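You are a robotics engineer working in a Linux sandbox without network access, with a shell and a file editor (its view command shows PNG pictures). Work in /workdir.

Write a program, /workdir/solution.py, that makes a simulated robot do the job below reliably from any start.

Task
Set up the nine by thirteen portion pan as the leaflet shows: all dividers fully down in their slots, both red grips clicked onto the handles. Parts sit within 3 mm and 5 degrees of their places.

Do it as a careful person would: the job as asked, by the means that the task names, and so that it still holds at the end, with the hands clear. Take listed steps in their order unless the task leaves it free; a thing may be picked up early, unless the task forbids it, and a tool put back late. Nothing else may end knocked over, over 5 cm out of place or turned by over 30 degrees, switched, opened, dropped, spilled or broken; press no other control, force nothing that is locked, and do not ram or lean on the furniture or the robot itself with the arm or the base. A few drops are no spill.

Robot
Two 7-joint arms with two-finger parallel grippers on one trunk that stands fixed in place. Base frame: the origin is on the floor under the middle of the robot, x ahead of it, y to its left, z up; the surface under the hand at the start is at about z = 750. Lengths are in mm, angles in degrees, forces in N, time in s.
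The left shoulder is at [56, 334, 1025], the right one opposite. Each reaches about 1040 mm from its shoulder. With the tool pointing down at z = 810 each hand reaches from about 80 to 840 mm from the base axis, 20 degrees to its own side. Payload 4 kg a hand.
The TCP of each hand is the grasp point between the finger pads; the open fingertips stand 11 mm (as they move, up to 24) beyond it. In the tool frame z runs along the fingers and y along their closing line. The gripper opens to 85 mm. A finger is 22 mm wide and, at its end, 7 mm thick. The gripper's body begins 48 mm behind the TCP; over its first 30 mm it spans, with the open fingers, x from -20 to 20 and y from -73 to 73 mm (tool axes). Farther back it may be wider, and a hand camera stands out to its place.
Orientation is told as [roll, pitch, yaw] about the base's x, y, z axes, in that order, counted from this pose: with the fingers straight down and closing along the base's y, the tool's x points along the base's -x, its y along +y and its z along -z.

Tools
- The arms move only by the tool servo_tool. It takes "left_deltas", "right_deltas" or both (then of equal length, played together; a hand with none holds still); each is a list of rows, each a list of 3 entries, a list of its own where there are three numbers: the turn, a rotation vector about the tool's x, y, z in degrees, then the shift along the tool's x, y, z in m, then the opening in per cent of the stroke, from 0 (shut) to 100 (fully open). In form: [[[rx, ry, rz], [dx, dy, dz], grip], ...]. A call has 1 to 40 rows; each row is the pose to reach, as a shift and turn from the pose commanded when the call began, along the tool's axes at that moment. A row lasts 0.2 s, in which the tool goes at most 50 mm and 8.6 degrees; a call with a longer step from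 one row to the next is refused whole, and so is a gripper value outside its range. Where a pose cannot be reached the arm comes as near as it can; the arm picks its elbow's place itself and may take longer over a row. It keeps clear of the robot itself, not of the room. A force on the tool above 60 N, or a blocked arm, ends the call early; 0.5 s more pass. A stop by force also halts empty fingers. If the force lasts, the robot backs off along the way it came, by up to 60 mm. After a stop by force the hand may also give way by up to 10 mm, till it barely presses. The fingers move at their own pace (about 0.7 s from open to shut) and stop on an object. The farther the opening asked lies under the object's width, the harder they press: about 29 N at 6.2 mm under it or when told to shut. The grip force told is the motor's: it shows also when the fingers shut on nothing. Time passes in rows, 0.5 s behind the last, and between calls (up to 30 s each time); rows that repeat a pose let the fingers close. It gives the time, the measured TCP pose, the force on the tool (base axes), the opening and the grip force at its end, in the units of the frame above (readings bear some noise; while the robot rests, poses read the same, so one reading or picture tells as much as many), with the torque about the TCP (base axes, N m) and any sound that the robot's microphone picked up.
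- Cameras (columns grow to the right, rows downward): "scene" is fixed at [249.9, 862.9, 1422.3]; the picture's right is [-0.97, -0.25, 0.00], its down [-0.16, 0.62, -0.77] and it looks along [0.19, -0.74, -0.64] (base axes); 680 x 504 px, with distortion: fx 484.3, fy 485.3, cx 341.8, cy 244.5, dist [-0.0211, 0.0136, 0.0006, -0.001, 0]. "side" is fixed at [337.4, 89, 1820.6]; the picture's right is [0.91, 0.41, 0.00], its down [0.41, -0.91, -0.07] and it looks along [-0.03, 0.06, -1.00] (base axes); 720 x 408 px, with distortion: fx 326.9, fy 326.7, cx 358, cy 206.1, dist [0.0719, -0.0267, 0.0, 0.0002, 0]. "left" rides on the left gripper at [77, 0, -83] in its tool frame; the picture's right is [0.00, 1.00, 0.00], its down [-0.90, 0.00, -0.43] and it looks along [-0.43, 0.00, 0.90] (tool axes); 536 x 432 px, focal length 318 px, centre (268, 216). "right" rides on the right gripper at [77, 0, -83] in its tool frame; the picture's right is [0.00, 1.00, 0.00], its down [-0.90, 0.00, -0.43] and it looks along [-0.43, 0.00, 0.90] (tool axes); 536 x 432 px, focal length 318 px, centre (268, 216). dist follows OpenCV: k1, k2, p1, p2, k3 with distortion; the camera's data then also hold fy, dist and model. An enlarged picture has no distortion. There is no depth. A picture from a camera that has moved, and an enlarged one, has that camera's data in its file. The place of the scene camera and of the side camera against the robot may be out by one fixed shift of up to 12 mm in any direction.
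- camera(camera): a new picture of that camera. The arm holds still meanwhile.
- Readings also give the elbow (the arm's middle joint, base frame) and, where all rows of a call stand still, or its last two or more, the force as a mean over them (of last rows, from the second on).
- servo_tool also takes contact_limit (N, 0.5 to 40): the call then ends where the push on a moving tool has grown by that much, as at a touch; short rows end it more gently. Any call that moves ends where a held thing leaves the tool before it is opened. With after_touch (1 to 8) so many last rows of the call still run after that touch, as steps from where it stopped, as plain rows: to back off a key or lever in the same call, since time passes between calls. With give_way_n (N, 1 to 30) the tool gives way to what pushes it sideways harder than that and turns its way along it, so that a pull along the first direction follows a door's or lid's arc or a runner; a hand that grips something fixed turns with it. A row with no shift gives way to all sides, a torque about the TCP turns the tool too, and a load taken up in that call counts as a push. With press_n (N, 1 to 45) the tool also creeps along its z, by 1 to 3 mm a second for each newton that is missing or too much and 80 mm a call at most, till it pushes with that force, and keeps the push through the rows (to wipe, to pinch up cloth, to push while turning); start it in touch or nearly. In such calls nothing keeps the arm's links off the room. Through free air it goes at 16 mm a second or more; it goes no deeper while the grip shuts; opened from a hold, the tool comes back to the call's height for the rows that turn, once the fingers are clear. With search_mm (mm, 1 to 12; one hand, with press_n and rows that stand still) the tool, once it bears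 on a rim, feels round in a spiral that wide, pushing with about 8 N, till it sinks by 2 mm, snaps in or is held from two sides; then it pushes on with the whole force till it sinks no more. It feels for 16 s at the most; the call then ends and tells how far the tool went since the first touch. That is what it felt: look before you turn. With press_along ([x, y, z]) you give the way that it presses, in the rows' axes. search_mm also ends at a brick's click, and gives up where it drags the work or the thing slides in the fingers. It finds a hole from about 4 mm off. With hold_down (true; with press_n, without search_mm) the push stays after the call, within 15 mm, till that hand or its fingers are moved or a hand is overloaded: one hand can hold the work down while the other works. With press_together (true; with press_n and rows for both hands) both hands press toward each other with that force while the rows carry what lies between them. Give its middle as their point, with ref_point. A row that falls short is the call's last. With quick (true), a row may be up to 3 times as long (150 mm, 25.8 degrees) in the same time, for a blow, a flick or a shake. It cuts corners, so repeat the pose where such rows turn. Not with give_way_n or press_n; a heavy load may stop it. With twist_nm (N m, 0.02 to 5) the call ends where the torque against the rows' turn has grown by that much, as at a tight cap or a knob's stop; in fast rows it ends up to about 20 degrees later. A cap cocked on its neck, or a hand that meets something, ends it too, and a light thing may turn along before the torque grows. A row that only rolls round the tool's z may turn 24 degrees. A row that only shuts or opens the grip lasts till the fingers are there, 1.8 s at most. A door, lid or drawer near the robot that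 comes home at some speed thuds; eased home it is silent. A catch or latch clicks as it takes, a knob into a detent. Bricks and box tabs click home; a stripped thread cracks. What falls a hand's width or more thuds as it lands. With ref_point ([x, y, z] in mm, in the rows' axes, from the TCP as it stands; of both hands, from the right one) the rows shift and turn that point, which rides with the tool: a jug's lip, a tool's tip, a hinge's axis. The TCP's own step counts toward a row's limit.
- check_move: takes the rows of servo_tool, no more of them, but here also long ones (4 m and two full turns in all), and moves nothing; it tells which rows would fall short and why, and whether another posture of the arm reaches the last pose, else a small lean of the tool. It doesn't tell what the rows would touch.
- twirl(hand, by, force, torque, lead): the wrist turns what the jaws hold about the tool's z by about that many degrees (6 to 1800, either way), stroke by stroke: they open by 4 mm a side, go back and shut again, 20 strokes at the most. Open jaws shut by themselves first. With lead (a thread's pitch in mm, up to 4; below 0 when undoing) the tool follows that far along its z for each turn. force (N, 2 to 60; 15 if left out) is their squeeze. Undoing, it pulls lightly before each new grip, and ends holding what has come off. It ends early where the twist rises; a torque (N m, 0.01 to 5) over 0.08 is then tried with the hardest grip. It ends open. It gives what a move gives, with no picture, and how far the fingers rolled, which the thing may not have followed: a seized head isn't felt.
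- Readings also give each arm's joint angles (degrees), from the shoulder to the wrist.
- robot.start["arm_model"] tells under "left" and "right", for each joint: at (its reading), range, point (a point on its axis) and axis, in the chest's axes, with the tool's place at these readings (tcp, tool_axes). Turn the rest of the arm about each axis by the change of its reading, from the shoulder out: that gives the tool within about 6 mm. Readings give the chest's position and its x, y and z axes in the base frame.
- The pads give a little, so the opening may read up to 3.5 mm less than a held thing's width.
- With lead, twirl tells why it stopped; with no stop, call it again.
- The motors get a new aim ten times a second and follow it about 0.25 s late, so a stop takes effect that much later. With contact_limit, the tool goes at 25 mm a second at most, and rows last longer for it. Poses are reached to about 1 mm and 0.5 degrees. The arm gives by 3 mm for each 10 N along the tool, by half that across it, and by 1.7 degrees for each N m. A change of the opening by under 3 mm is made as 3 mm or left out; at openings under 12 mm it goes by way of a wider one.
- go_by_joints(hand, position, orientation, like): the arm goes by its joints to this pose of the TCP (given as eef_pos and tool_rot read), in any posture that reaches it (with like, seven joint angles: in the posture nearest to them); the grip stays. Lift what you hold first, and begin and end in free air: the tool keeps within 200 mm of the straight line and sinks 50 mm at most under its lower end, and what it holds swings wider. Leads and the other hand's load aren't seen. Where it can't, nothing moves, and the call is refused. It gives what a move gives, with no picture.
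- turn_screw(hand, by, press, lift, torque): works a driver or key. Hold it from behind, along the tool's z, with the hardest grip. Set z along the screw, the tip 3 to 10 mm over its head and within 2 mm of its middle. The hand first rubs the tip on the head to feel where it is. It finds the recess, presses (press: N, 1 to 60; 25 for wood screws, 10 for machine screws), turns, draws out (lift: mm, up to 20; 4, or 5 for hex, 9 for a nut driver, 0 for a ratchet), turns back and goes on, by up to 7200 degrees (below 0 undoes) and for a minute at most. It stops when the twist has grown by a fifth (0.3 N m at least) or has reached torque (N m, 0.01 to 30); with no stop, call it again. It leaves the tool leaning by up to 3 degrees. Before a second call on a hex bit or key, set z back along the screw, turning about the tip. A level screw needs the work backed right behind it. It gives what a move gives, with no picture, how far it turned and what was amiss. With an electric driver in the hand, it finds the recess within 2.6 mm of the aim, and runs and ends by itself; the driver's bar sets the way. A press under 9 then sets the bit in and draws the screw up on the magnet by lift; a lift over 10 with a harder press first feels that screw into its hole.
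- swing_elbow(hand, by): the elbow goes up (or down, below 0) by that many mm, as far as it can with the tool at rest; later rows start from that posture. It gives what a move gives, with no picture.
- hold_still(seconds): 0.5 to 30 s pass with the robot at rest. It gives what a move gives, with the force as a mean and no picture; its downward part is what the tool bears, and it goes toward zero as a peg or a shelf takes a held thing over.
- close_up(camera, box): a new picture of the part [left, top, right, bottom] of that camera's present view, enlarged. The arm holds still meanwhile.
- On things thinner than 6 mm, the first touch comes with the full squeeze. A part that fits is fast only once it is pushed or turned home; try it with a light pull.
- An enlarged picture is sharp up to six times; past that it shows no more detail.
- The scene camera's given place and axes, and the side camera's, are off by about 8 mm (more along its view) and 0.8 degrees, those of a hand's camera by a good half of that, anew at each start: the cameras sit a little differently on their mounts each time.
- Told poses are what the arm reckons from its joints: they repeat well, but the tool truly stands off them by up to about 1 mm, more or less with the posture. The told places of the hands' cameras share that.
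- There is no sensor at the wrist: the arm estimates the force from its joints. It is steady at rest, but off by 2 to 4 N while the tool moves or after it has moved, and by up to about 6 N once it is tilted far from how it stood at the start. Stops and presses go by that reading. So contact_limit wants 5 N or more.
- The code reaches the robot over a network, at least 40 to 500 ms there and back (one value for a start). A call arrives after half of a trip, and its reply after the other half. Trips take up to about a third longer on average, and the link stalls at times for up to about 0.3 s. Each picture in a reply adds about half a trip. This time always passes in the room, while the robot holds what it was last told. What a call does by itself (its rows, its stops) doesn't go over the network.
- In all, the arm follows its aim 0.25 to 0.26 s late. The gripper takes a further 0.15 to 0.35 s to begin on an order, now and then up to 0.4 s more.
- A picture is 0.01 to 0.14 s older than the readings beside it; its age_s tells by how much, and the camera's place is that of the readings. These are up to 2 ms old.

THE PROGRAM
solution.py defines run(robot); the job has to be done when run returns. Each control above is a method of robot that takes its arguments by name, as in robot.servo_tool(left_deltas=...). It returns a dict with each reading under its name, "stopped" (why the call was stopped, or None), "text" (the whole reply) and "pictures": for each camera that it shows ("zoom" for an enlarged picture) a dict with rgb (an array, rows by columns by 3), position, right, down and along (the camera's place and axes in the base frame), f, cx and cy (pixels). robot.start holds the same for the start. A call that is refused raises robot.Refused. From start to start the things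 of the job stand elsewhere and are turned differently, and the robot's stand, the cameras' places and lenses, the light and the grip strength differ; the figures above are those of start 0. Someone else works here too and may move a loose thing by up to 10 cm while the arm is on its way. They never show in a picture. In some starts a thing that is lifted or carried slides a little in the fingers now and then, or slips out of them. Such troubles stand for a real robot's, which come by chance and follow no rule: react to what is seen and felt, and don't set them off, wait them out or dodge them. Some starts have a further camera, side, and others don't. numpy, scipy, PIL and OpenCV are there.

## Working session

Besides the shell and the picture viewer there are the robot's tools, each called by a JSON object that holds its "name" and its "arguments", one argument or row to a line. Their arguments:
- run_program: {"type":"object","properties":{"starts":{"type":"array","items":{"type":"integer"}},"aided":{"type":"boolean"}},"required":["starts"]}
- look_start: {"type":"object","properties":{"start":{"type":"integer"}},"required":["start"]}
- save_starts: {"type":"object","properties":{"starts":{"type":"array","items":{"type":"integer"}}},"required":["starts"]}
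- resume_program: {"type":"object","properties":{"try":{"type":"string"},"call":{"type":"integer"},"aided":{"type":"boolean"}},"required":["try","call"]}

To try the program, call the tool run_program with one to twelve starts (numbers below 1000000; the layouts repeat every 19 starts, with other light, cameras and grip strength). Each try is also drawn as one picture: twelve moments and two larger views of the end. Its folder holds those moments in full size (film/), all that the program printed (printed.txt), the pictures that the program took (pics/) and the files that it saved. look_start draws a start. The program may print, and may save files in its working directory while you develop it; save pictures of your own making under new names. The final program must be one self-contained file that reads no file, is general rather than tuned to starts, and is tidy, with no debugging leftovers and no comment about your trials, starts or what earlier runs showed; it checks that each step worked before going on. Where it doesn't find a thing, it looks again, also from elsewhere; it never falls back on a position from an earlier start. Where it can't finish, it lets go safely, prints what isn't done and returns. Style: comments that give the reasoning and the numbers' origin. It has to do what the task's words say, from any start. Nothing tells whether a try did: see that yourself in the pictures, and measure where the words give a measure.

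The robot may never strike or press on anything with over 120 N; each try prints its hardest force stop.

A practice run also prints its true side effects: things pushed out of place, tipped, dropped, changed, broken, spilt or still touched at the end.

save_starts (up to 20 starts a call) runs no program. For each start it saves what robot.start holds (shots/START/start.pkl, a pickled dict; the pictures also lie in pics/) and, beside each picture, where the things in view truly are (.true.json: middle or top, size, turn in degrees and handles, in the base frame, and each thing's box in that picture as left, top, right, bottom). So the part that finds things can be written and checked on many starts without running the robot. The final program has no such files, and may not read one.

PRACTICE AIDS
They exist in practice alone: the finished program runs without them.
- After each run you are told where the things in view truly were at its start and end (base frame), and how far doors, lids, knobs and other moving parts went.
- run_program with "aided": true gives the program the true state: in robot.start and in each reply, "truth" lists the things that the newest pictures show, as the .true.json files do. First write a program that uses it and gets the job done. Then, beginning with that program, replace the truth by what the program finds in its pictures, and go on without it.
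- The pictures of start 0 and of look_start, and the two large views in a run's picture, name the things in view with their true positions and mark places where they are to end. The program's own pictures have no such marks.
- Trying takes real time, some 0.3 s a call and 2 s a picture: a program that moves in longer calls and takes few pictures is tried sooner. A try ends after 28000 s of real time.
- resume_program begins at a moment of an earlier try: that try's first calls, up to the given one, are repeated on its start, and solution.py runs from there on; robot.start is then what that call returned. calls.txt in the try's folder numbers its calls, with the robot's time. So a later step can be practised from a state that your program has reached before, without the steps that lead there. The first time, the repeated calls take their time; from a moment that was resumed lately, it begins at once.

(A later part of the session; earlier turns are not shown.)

{"name": "run_program", "arguments": {
  "starts": [330,331,332,333,334,335,336,337,338,339]
}}

```text
start 330: the program ran to its end; ended at 1235 s after 528 calls; force stops 0; side effects: none; picture: runs/043_start330/film.png
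truly, at the start (base frame, mm): portion pan middle [498.0, 48.0, 789.0], turned -89.0 degrees; long divider middle [443.0, 380.0, 793.0], turned 1.0 degrees; long divider middle [444.0, 340.0, 793.0], turned 1.0 degrees; long divider middle [444.0, 300.0, 793.0], turned 1.0 degrees; short divider middle [393.0, -204.0, 793.0], turned 1.0 degrees; short divider middle [393.0, -234.0, 793.0], turned 1.0 degrees; short divider middle [393.0, -264.0, 793.0], turned 1.0 degrees; short divider middle [394.0, -294.0, 793.0], turned 1.0 degrees; short divider middle [394.0, -324.0, 793.0], turned 1.0 degrees; short divider middle [395.0, -354.0, 793.0], turned 1.0 degrees; silicone grip middle [275.0, 124.0, 771.0], turned 1.0 degrees; silicone grip middle [294.0, -141.0, 771.0], turned -128.0 degrees; short divider holder middle [394.0, -279.0, 773.0], turned -89.0 degrees; beech pastry board middle [448.0, 25.0, 756.0], turned -89.0 degrees; long divider holder middle [444.0, 340.0, 773.0], turned -89.0 degrees; pan leaflet middle [787.0, 37.0, 883.0], turned -92.0 degrees
truly, at the end (base frame, mm): portion pan middle [498.0, 48.0, 789.0], turned -89.0 degrees; long divider middle [441.0, 47.0, 789.0], turned -89.0 degrees; long divider middle [498.0, 48.0, 789.0], turned 91.0 degrees; long divider middle [555.0, 48.0, 789.0], turned -89.0 degrees; short divider middle [497.0, 165.0, 789.0], turned 1.0 degrees; short divider middle [497.0, 118.0, 789.0], turned 1.0 degrees; short divider middle [497.0, 71.0, 789.0], turned 1.0 degrees; short divider middle [498.0, 23.0, 789.0], turned 1.0 degrees; short divider middle [499.0, -24.0, 789.0], turned 1.0 degrees; short divider middle [499.0, -71.0, 789.0], turned 1.0 degrees; silicone grip middle [495.0, 248.0, 812.0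], turned 90.0 degrees; silicone grip middle [500.0, -152.0, 812.0], turned -89.0 degrees; plastic measure middle [510.0, -684.0, 753.0], turned 178.0 degrees; long divider holder middle [444.0, 340.0, 773.0], turned -89.0 degrees; plastic measure middle [690.0, -660.0, 752.0], turned 10.0 degrees; plastic measure middle [670.0, -792.0, 753.0], turned -5.0 degrees
a long divider slipped out of the left hand; trying again
a long divider slipped out of the left hand; trying again
All nine dividers are down in their slots and both grips have clicked on.

start 331: the program ran to its end; ended at 1141 s after 476 calls; force stops 0; side effects: none; picture: runs/043_start331/film.png
truly, at the start (base frame, mm): portion pan middle [446.0, 0.0, 789.0], turned -90.0 degrees; long divider middle [396.0, 333.0, 793.0], turned 0.0 degrees; long divider middle [396.0, 293.0, 793.0], turned 0.0 degrees; long divider middle [396.0, 253.0, 793.0], turned 0.0 degrees; short divider middle [338.0, -250.0, 793.0], turned 0.0 degrees; short divider middle [338.0, -280.0, 793.0], turned 0.0 degrees; short divider middle [338.0, -310.0, 793.0], turned 0.0 degrees; short divider middle [338.0, -340.0, 793.0], turned 0.0 degrees; short divider middle [338.0, -370.0, 793.0], turned 0.0 degrees; short divider middle [338.0, -400.0, 793.0], turned 0.0 degrees; silicone grip middle [222.0, 71.0, 771.0], turned -11.0 degrees; silicone grip middle [241.0, -101.0, 771.0], turned -159.0 degrees; beech pastry board middle [396.0, -22.0, 756.0], turned -90.0 degrees; short divider holder middle [338.0, -325.0, 773.0], turned -90.0 degrees; long divider holder middle [396.0, 293.0, 773.0], turned -90.0 degrees; pan leaflet middle [726.0, 9.0, 883.0], turned -82.0 degrees
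truly, at the end (base frame, mm): portion pan middle [446.0, 1.0, 789.0], turned -90.0 degrees; long divider middle [389.0, 1.0, 789.0], turned -90.0 degrees; long divider middle [447.0, 1.0, 789.0], turned -90.0 degrees; long divider middle [504.0, 1.0, 789.0], turned -90.0 degrees; short divider middle [446.0, 118.0, 789.0], turned 0.0 degrees; short divider middle [446.0, 71.0, 789.0], turned 0.0 degrees; short divider middle [447.0, 25.0, 789.0], turned 0.0 degrees; short divider middle [447.0, -22.0, 789.0], turned 0.0 degrees; short divider middle [447.0, -70.0, 789.0], turned 0.0 degrees; short divider middle [447.0, -117.0, 789.0], turned 0.0 degrees; silicone grip middle [446.0, 201.0, 812.0], turned -90.0 degrees; silicone grip middle [446.0, -199.0, 812.0], turned -90.0 degrees; plastic measure middle [460.0, -734.0, 753.0], turned 178.0 degrees; plastic measure middle [640.0, -710.0, 752.0], turned 10.0 degrees; short divider holder middle [338.0, -324.0, 773.0], turned -90.0 degrees; long divider holder middle [396.0, 292.0, 773.0], turned -90.0 degrees
a short divider slipped out of the right hand; trying again
the grip is no longer where it was; trying again
All nine dividers are down in their slots and both grips have clicked on.

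start 332: the program ran to its end; ended at 825 s after 422 calls; force stops 0; side effects: none; picture: runs/043_start332/film.png
truly, at the start (base frame, mm): portion pan middle [595.0, 93.0, 789.0], turned -90.0 degrees; long divider middle [545.0, 426.0, 793.0], turned 0.0 degrees; long divider middle [545.0, 386.0, 793.0], turned 0.0 degrees; long divider middle [545.0, 346.0, 793.0], turned 0.0 degrees; short divider middle [487.0, -157.0, 793.0], turned 0.0 degrees; short divider middle [487.0, -187.0, 793.0], turned 0.0 degrees; short divider middle [487.0, -217.0, 793.0], turned 0.0 degrees; short divider middle [487.0, -247.0, 793.0], turned 0.0 degrees; short divider middle [487.0, -277.0, 793.0], turned 0.0 degrees; short divider middle [487.0, -307.0, 793.0], turned 0.0 degrees; silicone grip middle [399.0, 112.0, 771.0], turned 48.0 degrees; silicone grip middle [404.0, -81.0, 771.0], turned 88.0 degrees; beech pastry board middle [545.0, 71.0, 756.0], turned -90.0 degrees; long divider holder middle [545.0, 386.0, 773.0], turned -90.0 degrees; short divider holder middle [487.0, -232.0, 773.0], turned -90.0 degrees; pan leaflet middle [889.0, 89.0, 883.0], turned -85.0 degrees
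truly, at the end (base frame, mm): portion pan middle [596.0, 93.0, 789.0], turned -90.0 degrees; long divider middle [539.0, 93.0, 789.0], turned -90.0 degrees; long divider middle [596.0, 93.0, 789.0], turned -90.0 degrees; long divider middle [653.0, 93.0, 789.0], turned -90.0 degrees; short divider middle [596.0, 210.0, 789.0], turned 0.0 degrees; short divider middle [596.0, 163.0, 789.0], turned 0.0 degrees; short divider middle [596.0, 116.0, 789.0], turned 0.0 degrees; short divider middle [596.0, 69.0, 789.0], turned 0.0 degrees; short divider middle [596.0, 22.0, 789.0], turned 0.0 degrees; short divider middle [596.0, -25.0, 789.0], turned 0.0 degrees; silicone grip middle [596.0, 293.0, 812.0], turned 90.0 degrees; silicone grip middle [596.0, -107.0, 812.0], turned 90.0 degrees; plastic measure middle [610.0, -634.0, 753.0], turned 178.0 degrees; long divider holder middle [545.0, 386.0, 773.0], turned -90.0 degrees
All nine dividers are down in their slots and both grips have clicked on.

start 333: the program ran to its end; ended at 986 s after 430 calls; force stops 0; side effects: none; picture: runs/043_start333/film.png
truly, at the start (base frame, mm): portion pan middle [501.0, 185.0, 789.0], turned -90.0 degrees; long divider middle [450.0, 517.0, 793.0], turned 0.0 degrees; long divider middle [450.0, 477.0, 793.0], turned 0.0 degrees; long divider middle [450.0, 437.0, 793.0], turned 0.0 degrees; short divider middle [395.0, -66.0, 793.0], turned 0.0 degrees; short divider middle [395.0, -96.0, 793.0], turned 0.0 degrees; short divider middle [395.0, -126.0, 793.0], turned 0.0 degrees; short divider middle [395.0, -156.0, 793.0], turned 0.0 degrees; short divider middle [395.0, -186.0, 793.0], turned 0.0 degrees; short divider middle [396.0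, -216.0, 793.0], turned 0.0 degrees; silicone grip middle [306.0, 319.0, 771.0], turned 74.0 degrees; silicone grip middle [311.0, 119.0, 771.0], turned -79.0 degrees; short divider holder middle [395.0, -141.0, 773.0], turned -90.0 degrees; beech pastry board middle [452.0, 162.0, 756.0], turned -90.0 degrees; long divider holder middle [450.0, 477.0, 773.0], turned -90.0 degrees; pan leaflet middle [790.0, 163.0, 883.0], turned -98.0 degrees
truly, at the end (base frame, mm): portion pan middle [502.0, 185.0, 789.0], turned -90.0 degrees; long divider middle [445.0, 184.0, 789.0], turned -90.0 degrees; long divider middle [502.0, 185.0, 789.0], turned -90.0 degrees; long divider middle [559.0, 185.0, 789.0], turned -90.0 degrees; short divider middle [502.0, 302.0, 789.0], turned 0.0 degrees; short divider middle [502.0, 255.0, 789.0], turned 0.0 degrees; short divider middle [502.0, 208.0, 789.0], turned 0.0 degrees; short divider middle [502.0, 161.0, 789.0], turned 0.0 degrees; short divider middle [502.0, 114.0, 789.0], turned 0.0 degrees; short divider middle [503.0, 67.0, 789.0], turned 0.0 degrees; silicone grip middle [501.0, 385.0, 812.0], turned 90.0 degrees; silicone grip middle [503.0, -15.0, 812.0], turned -90.0 degrees; long divider holder middle [450.0, 477.0, 773.0], turned -90.0 degrees; plastic measure middle [510.0, -534.0, 753.0], turned 178.0 degrees; plastic measure middle [670.0, -642.0, 753.0], turned -5.0 degrees; plastic measure middle [690.0, -510.0, 752.0], turned 10.0 degrees
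All nine dividers are down in their slots and both grips have clicked on.

start 334: the program ran to its end; ended at 1821 s after 719 calls; force stops 0; side effects: none; picture: runs/043_start334/film.png
truly, at the start (base frame, mm): portion pan middle [501.0, 137.0, 789.0], turned -90.0 degrees; long divider middle [450.0, 470.0, 793.0], turned 0.0 degrees; long divider middle [450.0, 430.0, 793.0], turned 0.0 degrees; long divider middle [450.0, 390.0, 793.0], turned 0.0 degrees; short divider middle [393.0, -113.0, 793.0], turned 0.0 degrees; short divider middle [393.0, -143.0, 793.0], turned 0.0 degrees; short divider middle [394.0, -173.0, 793.0], turned 0.0 degrees; short divider middle [394.0, -203.0, 793.0], turned 0.0 degrees; short divider middle [394.0, -233.0, 793.0], turned 0.0 degrees; short divider middle [394.0, -263.0, 793.0], turned 0.0 degrees; silicone grip middle [318.0, 270.0, 771.0], turned 163.0 degrees; silicone grip middle [338.0, 6.0, 771.0], turned 167.0 degrees; beech pastry board middle [451.0, 115.0, 756.0], turned -90.0 degrees; long divider holder middle [450.0, 430.0, 773.0], turned -90.0 degrees; pan leaflet middle [772.0, 157.0, 883.0], turned -94.0 degrees; short divider holder middle [394.0, -188.0, 773.0], turned -90.0 degrees
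truly, at the end (base frame, mm): portion pan middle [501.0, 137.0, 789.0], turned -90.0 degrees; long divider middle [444.0, 137.0, 789.0], turned -90.0 degrees; long divider middle [501.0, 137.0, 789.0], turned -90.0 degrees; long divider middle [558.0, 137.0, 789.0], turned -90.0 degrees; short divider middle [501.0, 254.0, 789.0], turned 0.0 degrees; short divider middle [502.0, 207.0, 789.0], turned 0.0 degrees; short divider middle [501.0, 160.0, 789.0], turned 0.0 degrees; short divider middle [502.0, 113.0, 789.0], turned 0.0 degrees; short divider middle [501.0, 66.0, 789.0], turned 0.0 degrees; short divider middle [501.0, 19.0, 789.0], turned 0.0 degrees; silicone grip middle [501.0, 337.0, 812.0], turned 90.0 degrees; silicone grip middle [502.0, -63.0, 812.0], turned 90.0 degrees; plastic measure middle [510.0, -634.0, 753.0], turned 178.0 degrees; long divider holder middle [450.0, 431.0, 773.0], turned -90.0 degrees; plastic measure middle [690.0, -610.0, 752.0], turned 10.0 degrees
a long divider slipped out of the left hand; trying again
a short divider slipped out of the left hand; trying again
the short divider can't be got into the open; trying again
All nine dividers are down in their slots and both grips have clicked on.

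start 335: the program ran to its end; ended at 917 s after 443 calls; force stops 0; side effects: none; picture: runs/043_start335/film.png
truly, at the start (base frame, mm): portion pan middle [499.0, 212.0, 789.0], turned -90.0 degrees; long divider middle [451.0, 545.0, 793.0], turned 0.0 degrees; long divider middle [451.0, 505.0, 793.0], turned 0.0 degrees; long divider middle [451.0, 465.0, 793.0], turned 0.0 degrees; short divider middle [389.0, -38.0, 793.0], turned 0.0 degrees; short divider middle [389.0, -68.0, 793.0], turned 0.0 degrees; short divider middle [389.0, -98.0, 793.0], turned 0.0 degrees; short divider middle [388.0, -128.0, 793.0], turned 0.0 degrees; short divider middle [388.0, -158.0, 793.0], turned 0.0 degrees; short divider middle [388.0, -188.0, 793.0], turned 0.0 degrees; silicone grip middle [311.0, 333.0, 771.0], turned -59.0 degrees; silicone grip middle [313.0, 106.0, 771.0], turned 0.0 degrees; short divider holder middle [389.0, -113.0, 773.0], turned -90.0 degrees; long divider holder middle [451.0, 505.0, 773.0], turned -90.0 degrees; beech pastry board middle [449.0, 190.0, 756.0], turned -90.0 degrees
truly, at the end (base frame, mm): portion pan middle [499.0, 212.0, 789.0], turned -90.0 degrees; long divider middle [442.0, 212.0, 789.0], turned -90.0 degrees; long divider middle [499.0, 212.0, 789.0], turned -90.0 degrees; long divider middle [557.0, 211.0, 789.0], turned -90.0 degrees; short divider middle [501.0, 330.0, 789.0], turned -1.0 degrees; short divider middle [500.0, 283.0, 789.0], turned -1.0 degrees; short divider middle [500.0, 235.0, 789.0], turned 0.0 degrees; short divider middle [499.0, 188.0, 789.0], turned 0.0 degrees; short divider middle [499.0, 141.0, 789.0], turned 0.0 degrees; short divider middle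 [498.0, 94.0, 789.0], turned 0.0 degrees; silicone grip middle [501.0, 412.0, 812.0], turned -90.0 degrees; silicone grip middle [498.0, 12.0, 812.0], turned 89.0 degrees; long divider holder middle [451.0, 505.0, 773.0], turned -90.0 degrees; plastic measure middle [510.0, -584.0, 753.0], turned 178.0 degrees; plastic measure middle [670.0, -692.0, 753.0], turned -5.0 degrees; plastic measure middle [690.0, -561.0, 752.0], turned 10.0 degrees
All nine dividers are down in their slots and both grips have clicked on.

start 336: the program ran to its end; ended at 821 s after 430 calls; force stops 0; side effects: none; picture: runs/043_start336/film.png
truly, at the start (base frame, mm): portion pan middle [645.0, 143.0, 789.0], turned -90.0 degrees; long divider middle [595.0, 476.0, 793.0], turned 0.0 degrees; long divider middle [595.0, 436.0, 793.0], turned 0.0 degrees; long divider middle [595.0, 396.0, 793.0], turned 0.0 degrees; short divider middle [537.0, -107.0, 793.0], turned 0.0 degrees; short divider middle [537.0, -137.0, 793.0], turned 0.0 degrees; short divider middle [537.0, -167.0, 793.0], turned 0.0 degrees; short divider middle [537.0, -197.0, 793.0], turned 0.0 degrees; short divider middle [537.0, -227.0, 793.0], turned 0.0 degrees; short divider middle [537.0, -257.0, 793.0], turned 0.0 degrees; silicone grip middle [472.0, 221.0, 771.0], turned 141.0 degrees; silicone grip middle [435.0, 101.0, 771.0], turned 1.0 degrees; beech pastry board middle [595.0, 121.0, 756.0], turned -90.0 degrees; short divider holder middle [537.0, -182.0, 773.0], turned -90.0 degrees; long divider holder middle [595.0, 436.0, 773.0], turned -90.0 degrees
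truly, at the end (base frame, mm): portion pan middle [646.0, 143.0, 789.0], turned -90.0 degrees; long divider middle [588.0, 143.0, 789.0], turned -90.0 degrees; long divider middle [646.0, 143.0, 789.0], turned -90.0 degrees; long divider middle [703.0, 143.0, 789.0], turned -90.0 degrees; short divider middle [646.0, 260.0, 789.0], turned 0.0 degrees; short divider middle [646.0, 213.0, 789.0], turned 0.0 degrees; short divider middle [645.0, 166.0, 789.0], turned 0.0 degrees; short divider middle [646.0, 119.0, 789.0], turned 0.0 degrees; short divider middle [646.0, 72.0, 789.0], turned 0.0 degrees; short divider middle [646.0, 24.0, 789.0], turned 0.0 degrees; silicone grip middle [645.0, 343.0, 812.0], turned 90.0 degrees; silicone grip middle [646.0, -57.0, 812.0], turned -90.0 degrees; long divider holder middle [595.0, 435.0, 773.0], turned -90.0 degrees; plastic measure middle [660.0, -584.0, 753.0], turned 178.0 degrees
All nine dividers are down in their slots and both grips have clicked on.

start 337: the program ran to its end; ended at 1136 s after 481 calls; force stops 0; side effects: none; picture: runs/043_start337/film.png
truly, at the start (base frame, mm): portion pan middle [595.0, 194.0, 789.0], turned -90.0 degrees; long divider middle [543.0, 527.0, 793.0], turned 0.0 degrees; long divider middle [543.0, 487.0, 793.0], turned 0.0 degrees; long divider middle [543.0, 447.0, 793.0], turned 0.0 degrees; short divider middle [490.0, -57.0, 793.0], turned 0.0 degrees; short divider middle [490.0, -87.0, 793.0], turned 0.0 degrees; short divider middle [490.0, -117.0, 793.0], turned 0.0 degrees; short divider middle [490.0, -147.0, 793.0], turned 0.0 degrees; short divider middle [491.0, -177.0, 793.0], turned 0.0 degrees; short divider middle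 [491.0, -207.0, 793.0], turned 0.0 degrees; silicone grip middle [410.0, 256.0, 771.0], turned 0.0 degrees; silicone grip middle [394.0, 9.0, 771.0], turned 121.0 degrees; short divider holder middle [490.0, -132.0, 773.0], turned -90.0 degrees; long divider holder middle [543.0, 487.0, 773.0], turned -90.0 degrees; beech pastry board middle [546.0, 172.0, 756.0], turned -90.0 degrees
truly, at the end (base frame, mm): portion pan middle [596.0, 194.0, 789.0], turned -90.0 degrees; long divider middle [539.0, 194.0, 789.0], turned -89.0 degrees; long divider middle [596.0, 194.0, 789.0], turned -89.0 degrees; long divider middle [653.0, 195.0, 789.0], turned -89.0 degrees; short divider middle [595.0, 312.0, 789.0], turned 0.0 degrees; short divider middle [595.0, 265.0, 789.0], turned 0.0 degrees; short divider middle [596.0, 218.0, 789.0], turned 0.0 degrees; short divider middle [597.0, 171.0, 789.0], turned 0.0 degrees; short divider middle [597.0, 123.0, 789.0], turned 0.0 degrees; short divider middle [597.0, 77.0, 789.0], turned 0.0 degrees; silicone grip middle [594.0, 394.0, 812.0], turned 90.0 degrees; silicone grip middle [598.0, -6.0, 812.0], turned 90.0 degrees; long divider holder middle [543.0, 487.0, 773.0], turned -90.0 degrees; plastic measure middle [610.0, -584.0, 753.0], turned 178.0 degrees
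a short divider slipped out of the left hand; trying again
a short divider slipped out of the left hand; trying again
All nine dividers are down in their slots and both grips have clicked on.

start 338: the program ran to its end; ended at 983 s after 428 calls; force stops 0; side effects: none; picture: runs/043_start338/film.png
truly, at the start (base frame, mm): portion pan middle [454.0, 71.0, 789.0], turned -91.0 degrees; long divider middle [407.0, 405.0, 793.0], turned -1.0 degrees; long divider middle [407.0, 365.0, 793.0], turned -1.0 degrees; long divider middle [406.0, 325.0, 793.0], turned -1.0 degrees; short divider middle [343.0, -178.0, 793.0], turned -1.0 degrees; short divider middle [343.0, -208.0, 793.0], turned -1.0 degrees; short divider middle [343.0, -238.0, 793.0], turned -1.0 degrees; short divider middle [342.0, -268.0, 793.0], turned -1.0 degrees; short divider middle [342.0, -298.0, 793.0], turned -1.0 degrees; short divider middle [342.0, -328.0, 793.0], turned -1.0 degrees; silicone grip middle [277.0, 96.0, 771.0], turned -109.0 degrees; silicone grip middle [247.0, -60.0, 771.0], turned 60.0 degrees; short divider holder middle [342.0, -253.0, 773.0], turned -91.0 degrees; beech pastry board middle [403.0, 50.0, 756.0], turned -91.0 degrees; pan leaflet middle [749.0, 83.0, 883.0], turned -83.0 degrees; long divider holder middle [407.0, 365.0, 773.0], turned -91.0 degrees
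truly, at the end (base frame, mm): portion pan middle [455.0, 71.0, 789.0], turned -91.0 degrees; long divider middle [398.0, 72.0, 789.0], turned -91.0 degrees; long divider middle [455.0, 71.0, 789.0], turned -91.0 degrees; long divider middle [512.0, 71.0, 789.0], turned -91.0 degrees; short divider middle [457.0, 189.0, 789.0], turned -1.0 degrees; short divider middle [456.0, 142.0, 789.0], turned -1.0 degrees; short divider middle [455.0, 95.0, 789.0], turned -1.0 degrees; short divider middle [454.0, 48.0, 789.0], turned -1.0 degrees; short divider middle [454.0, 1.0, 789.0], turned -1.0 degrees; short divider middle [453.0, -47.0, 789.0], turned -1.0 degrees; silicone grip middle [457.0, 271.0, 812.0], turned -91.0 degrees; silicone grip middle [452.0, -129.0, 812.0], turned 89.0 degrees; plastic measure middle [460.0, -634.0, 753.0], turned 178.0 degrees; plastic measure middle [640.0, -610.0, 752.0], turned 10.0 degrees; long divider holder middle [407.0, 365.0, 773.0], turned -91.0 degrees; plastic measure middle [620.0, -742.0, 753.0], turned -5.0 degrees
All nine dividers are down in their slots and both grips have clicked on.

start 339: the program ran to its end; ended at 766 s after 417 calls; force stops 0; side effects: none; picture: runs/043_start339/film.png
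truly, at the start (base frame, mm): portion pan middle [645.0, -20.0, 789.0], turned -89.0 degrees; long divider middle [592.0, 313.0, 793.0], turned 1.0 degrees; long divider middle [592.0, 273.0, 793.0], turned 1.0 degrees; long divider middle [593.0, 233.0, 793.0], turned 1.0 degrees; short divider middle [540.0, -271.0, 793.0], turned 1.0 degrees; short divider middle [540.0, -301.0, 793.0], turned 1.0 degrees; short divider middle [541.0, -331.0, 793.0], turned 1.0 degrees; short divider middle [541.0, -361.0, 793.0], turned 1.0 degrees; short divider middle [541.0, -391.0, 793.0], turned 1.0 degrees; short divider middle [542.0, -421.0, 793.0], turned 1.0 degrees; silicone grip middle [455.0, 75.0, 771.0], turned -123.0 degrees; silicone grip middle [437.0, -85.0, 771.0], turned 152.0 degrees; short divider holder middle [541.0, -346.0, 773.0], turned -89.0 degrees; beech pastry board middle [596.0, -42.0, 756.0], turned -89.0 degrees; long divider holder middle [592.0, 273.0, 773.0], turned -89.0 degrees
truly, at the end (base frame, mm): portion pan middle [646.0, -20.0, 789.0], turned -89.0 degrees; long divider middle [589.0, -21.0, 789.0], turned -89.0 degrees; long divider middle [647.0, -20.0, 789.0], turned -89.0 degrees; long divider middle [704.0, -19.0, 789.0], turned -89.0 degrees; short divider middle [645.0, 98.0, 789.0], turned 1.0 degrees; short divider middle [646.0, 51.0, 789.0], turned 1.0 degrees; short divider middle [646.0, 3.0, 789.0], turned 1.0 degrees; short divider middle [647.0, -43.0, 789.0], turned 1.0 degrees; short divider middle [648.0, -90.0, 789.0], turned 1.0 degrees; short divider middle [648.0, -138.0, 789.0], turned 1.0 degrees; silicone grip middle [644.0, 180.0, 812.0], turned -89.0 degrees; silicone grip middle [649.0, -220.0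, 812.0], turned 90.0 degrees; short divider holder middle [541.0, -345.0, 773.0], turned -89.0 degrees; plastic measure middle [660.0, -684.0, 753.0], turned 178.0 degrees
All nine dividers are down in their slots and both grips have clicked on.
```

View /workdir/runs/043_start334/film.png

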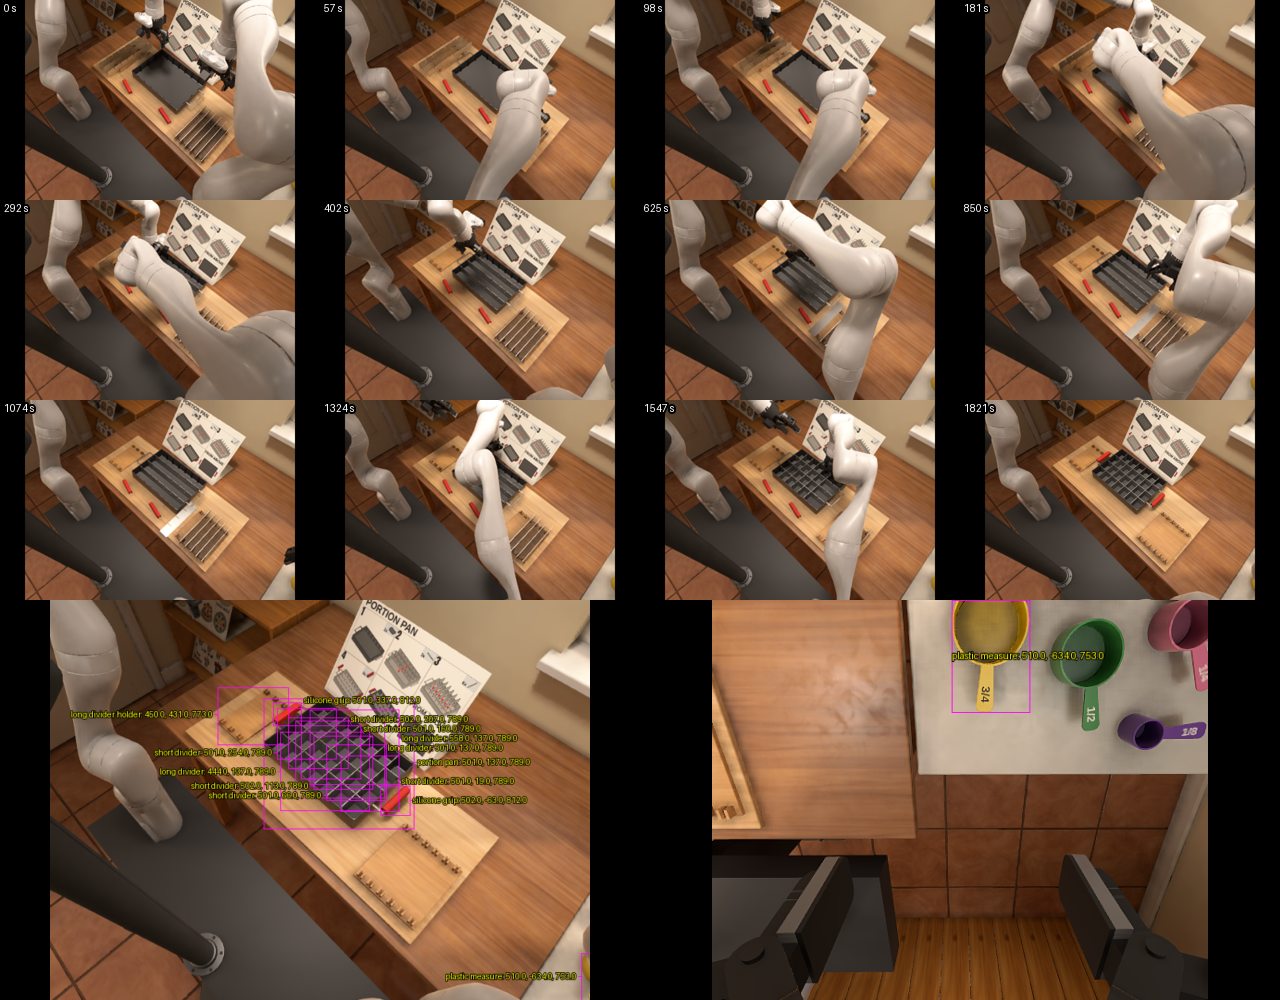

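```bash
cd /workdir && cmp solution.py runs/043_start334/solution.py && echo same; cat sheet.py; ls runs/043_start334; grep -c close_up runs/043_start334/calls.txt
```

```text
same
# sheet.py run cols W n,n,...  : pictures of a final-build run by call number (pics are numbered in their own way)
import sys,glob,cv2,numpy as np,json
run,cols,W=sys.argv[1],int(sys.argv[2]),int(sys.argv[3])
calls=[l.split() for l in open(f'runs/{run}/calls.txt')]
pc=[int(c[0]) for c in calls if c[3] in('camera','close_up')]
fs=sorted([f for f in glob.glob(f'runs/{run}/pics/*.png') if not f.split('/')[-1].startswith('000_')],key=lambda f:int(f.split('/')[-1].split('_')[0]))
print(len(pc),len(fs))
m=dict(zip(pc,fs)); ims=[]
for n in map(int,sys.argv[4].split(',')):
    im=cv2.imread(m[n]); im=cv2.resize(im,(W,int(W*432/536))); j=json.load(open(m[n][:-3]+'json'))
    cv2.putText(im,f"{n} {m[n].split('_')[-1][:-4]} {np.round(j['position']).astype(int)}",(3,14),0,.45,(0,255,255),1); ims.append(im)
while len(ims)%cols: ims.append(ims[0]*0)
cv2.imwrite('v/a.png',np.vstack([np.hstack(ims[i:i+cols]) for i in range(0,len(ims),cols)]))
calls.txt
film
film.png
pics
printed.txt
solution.py
86
```

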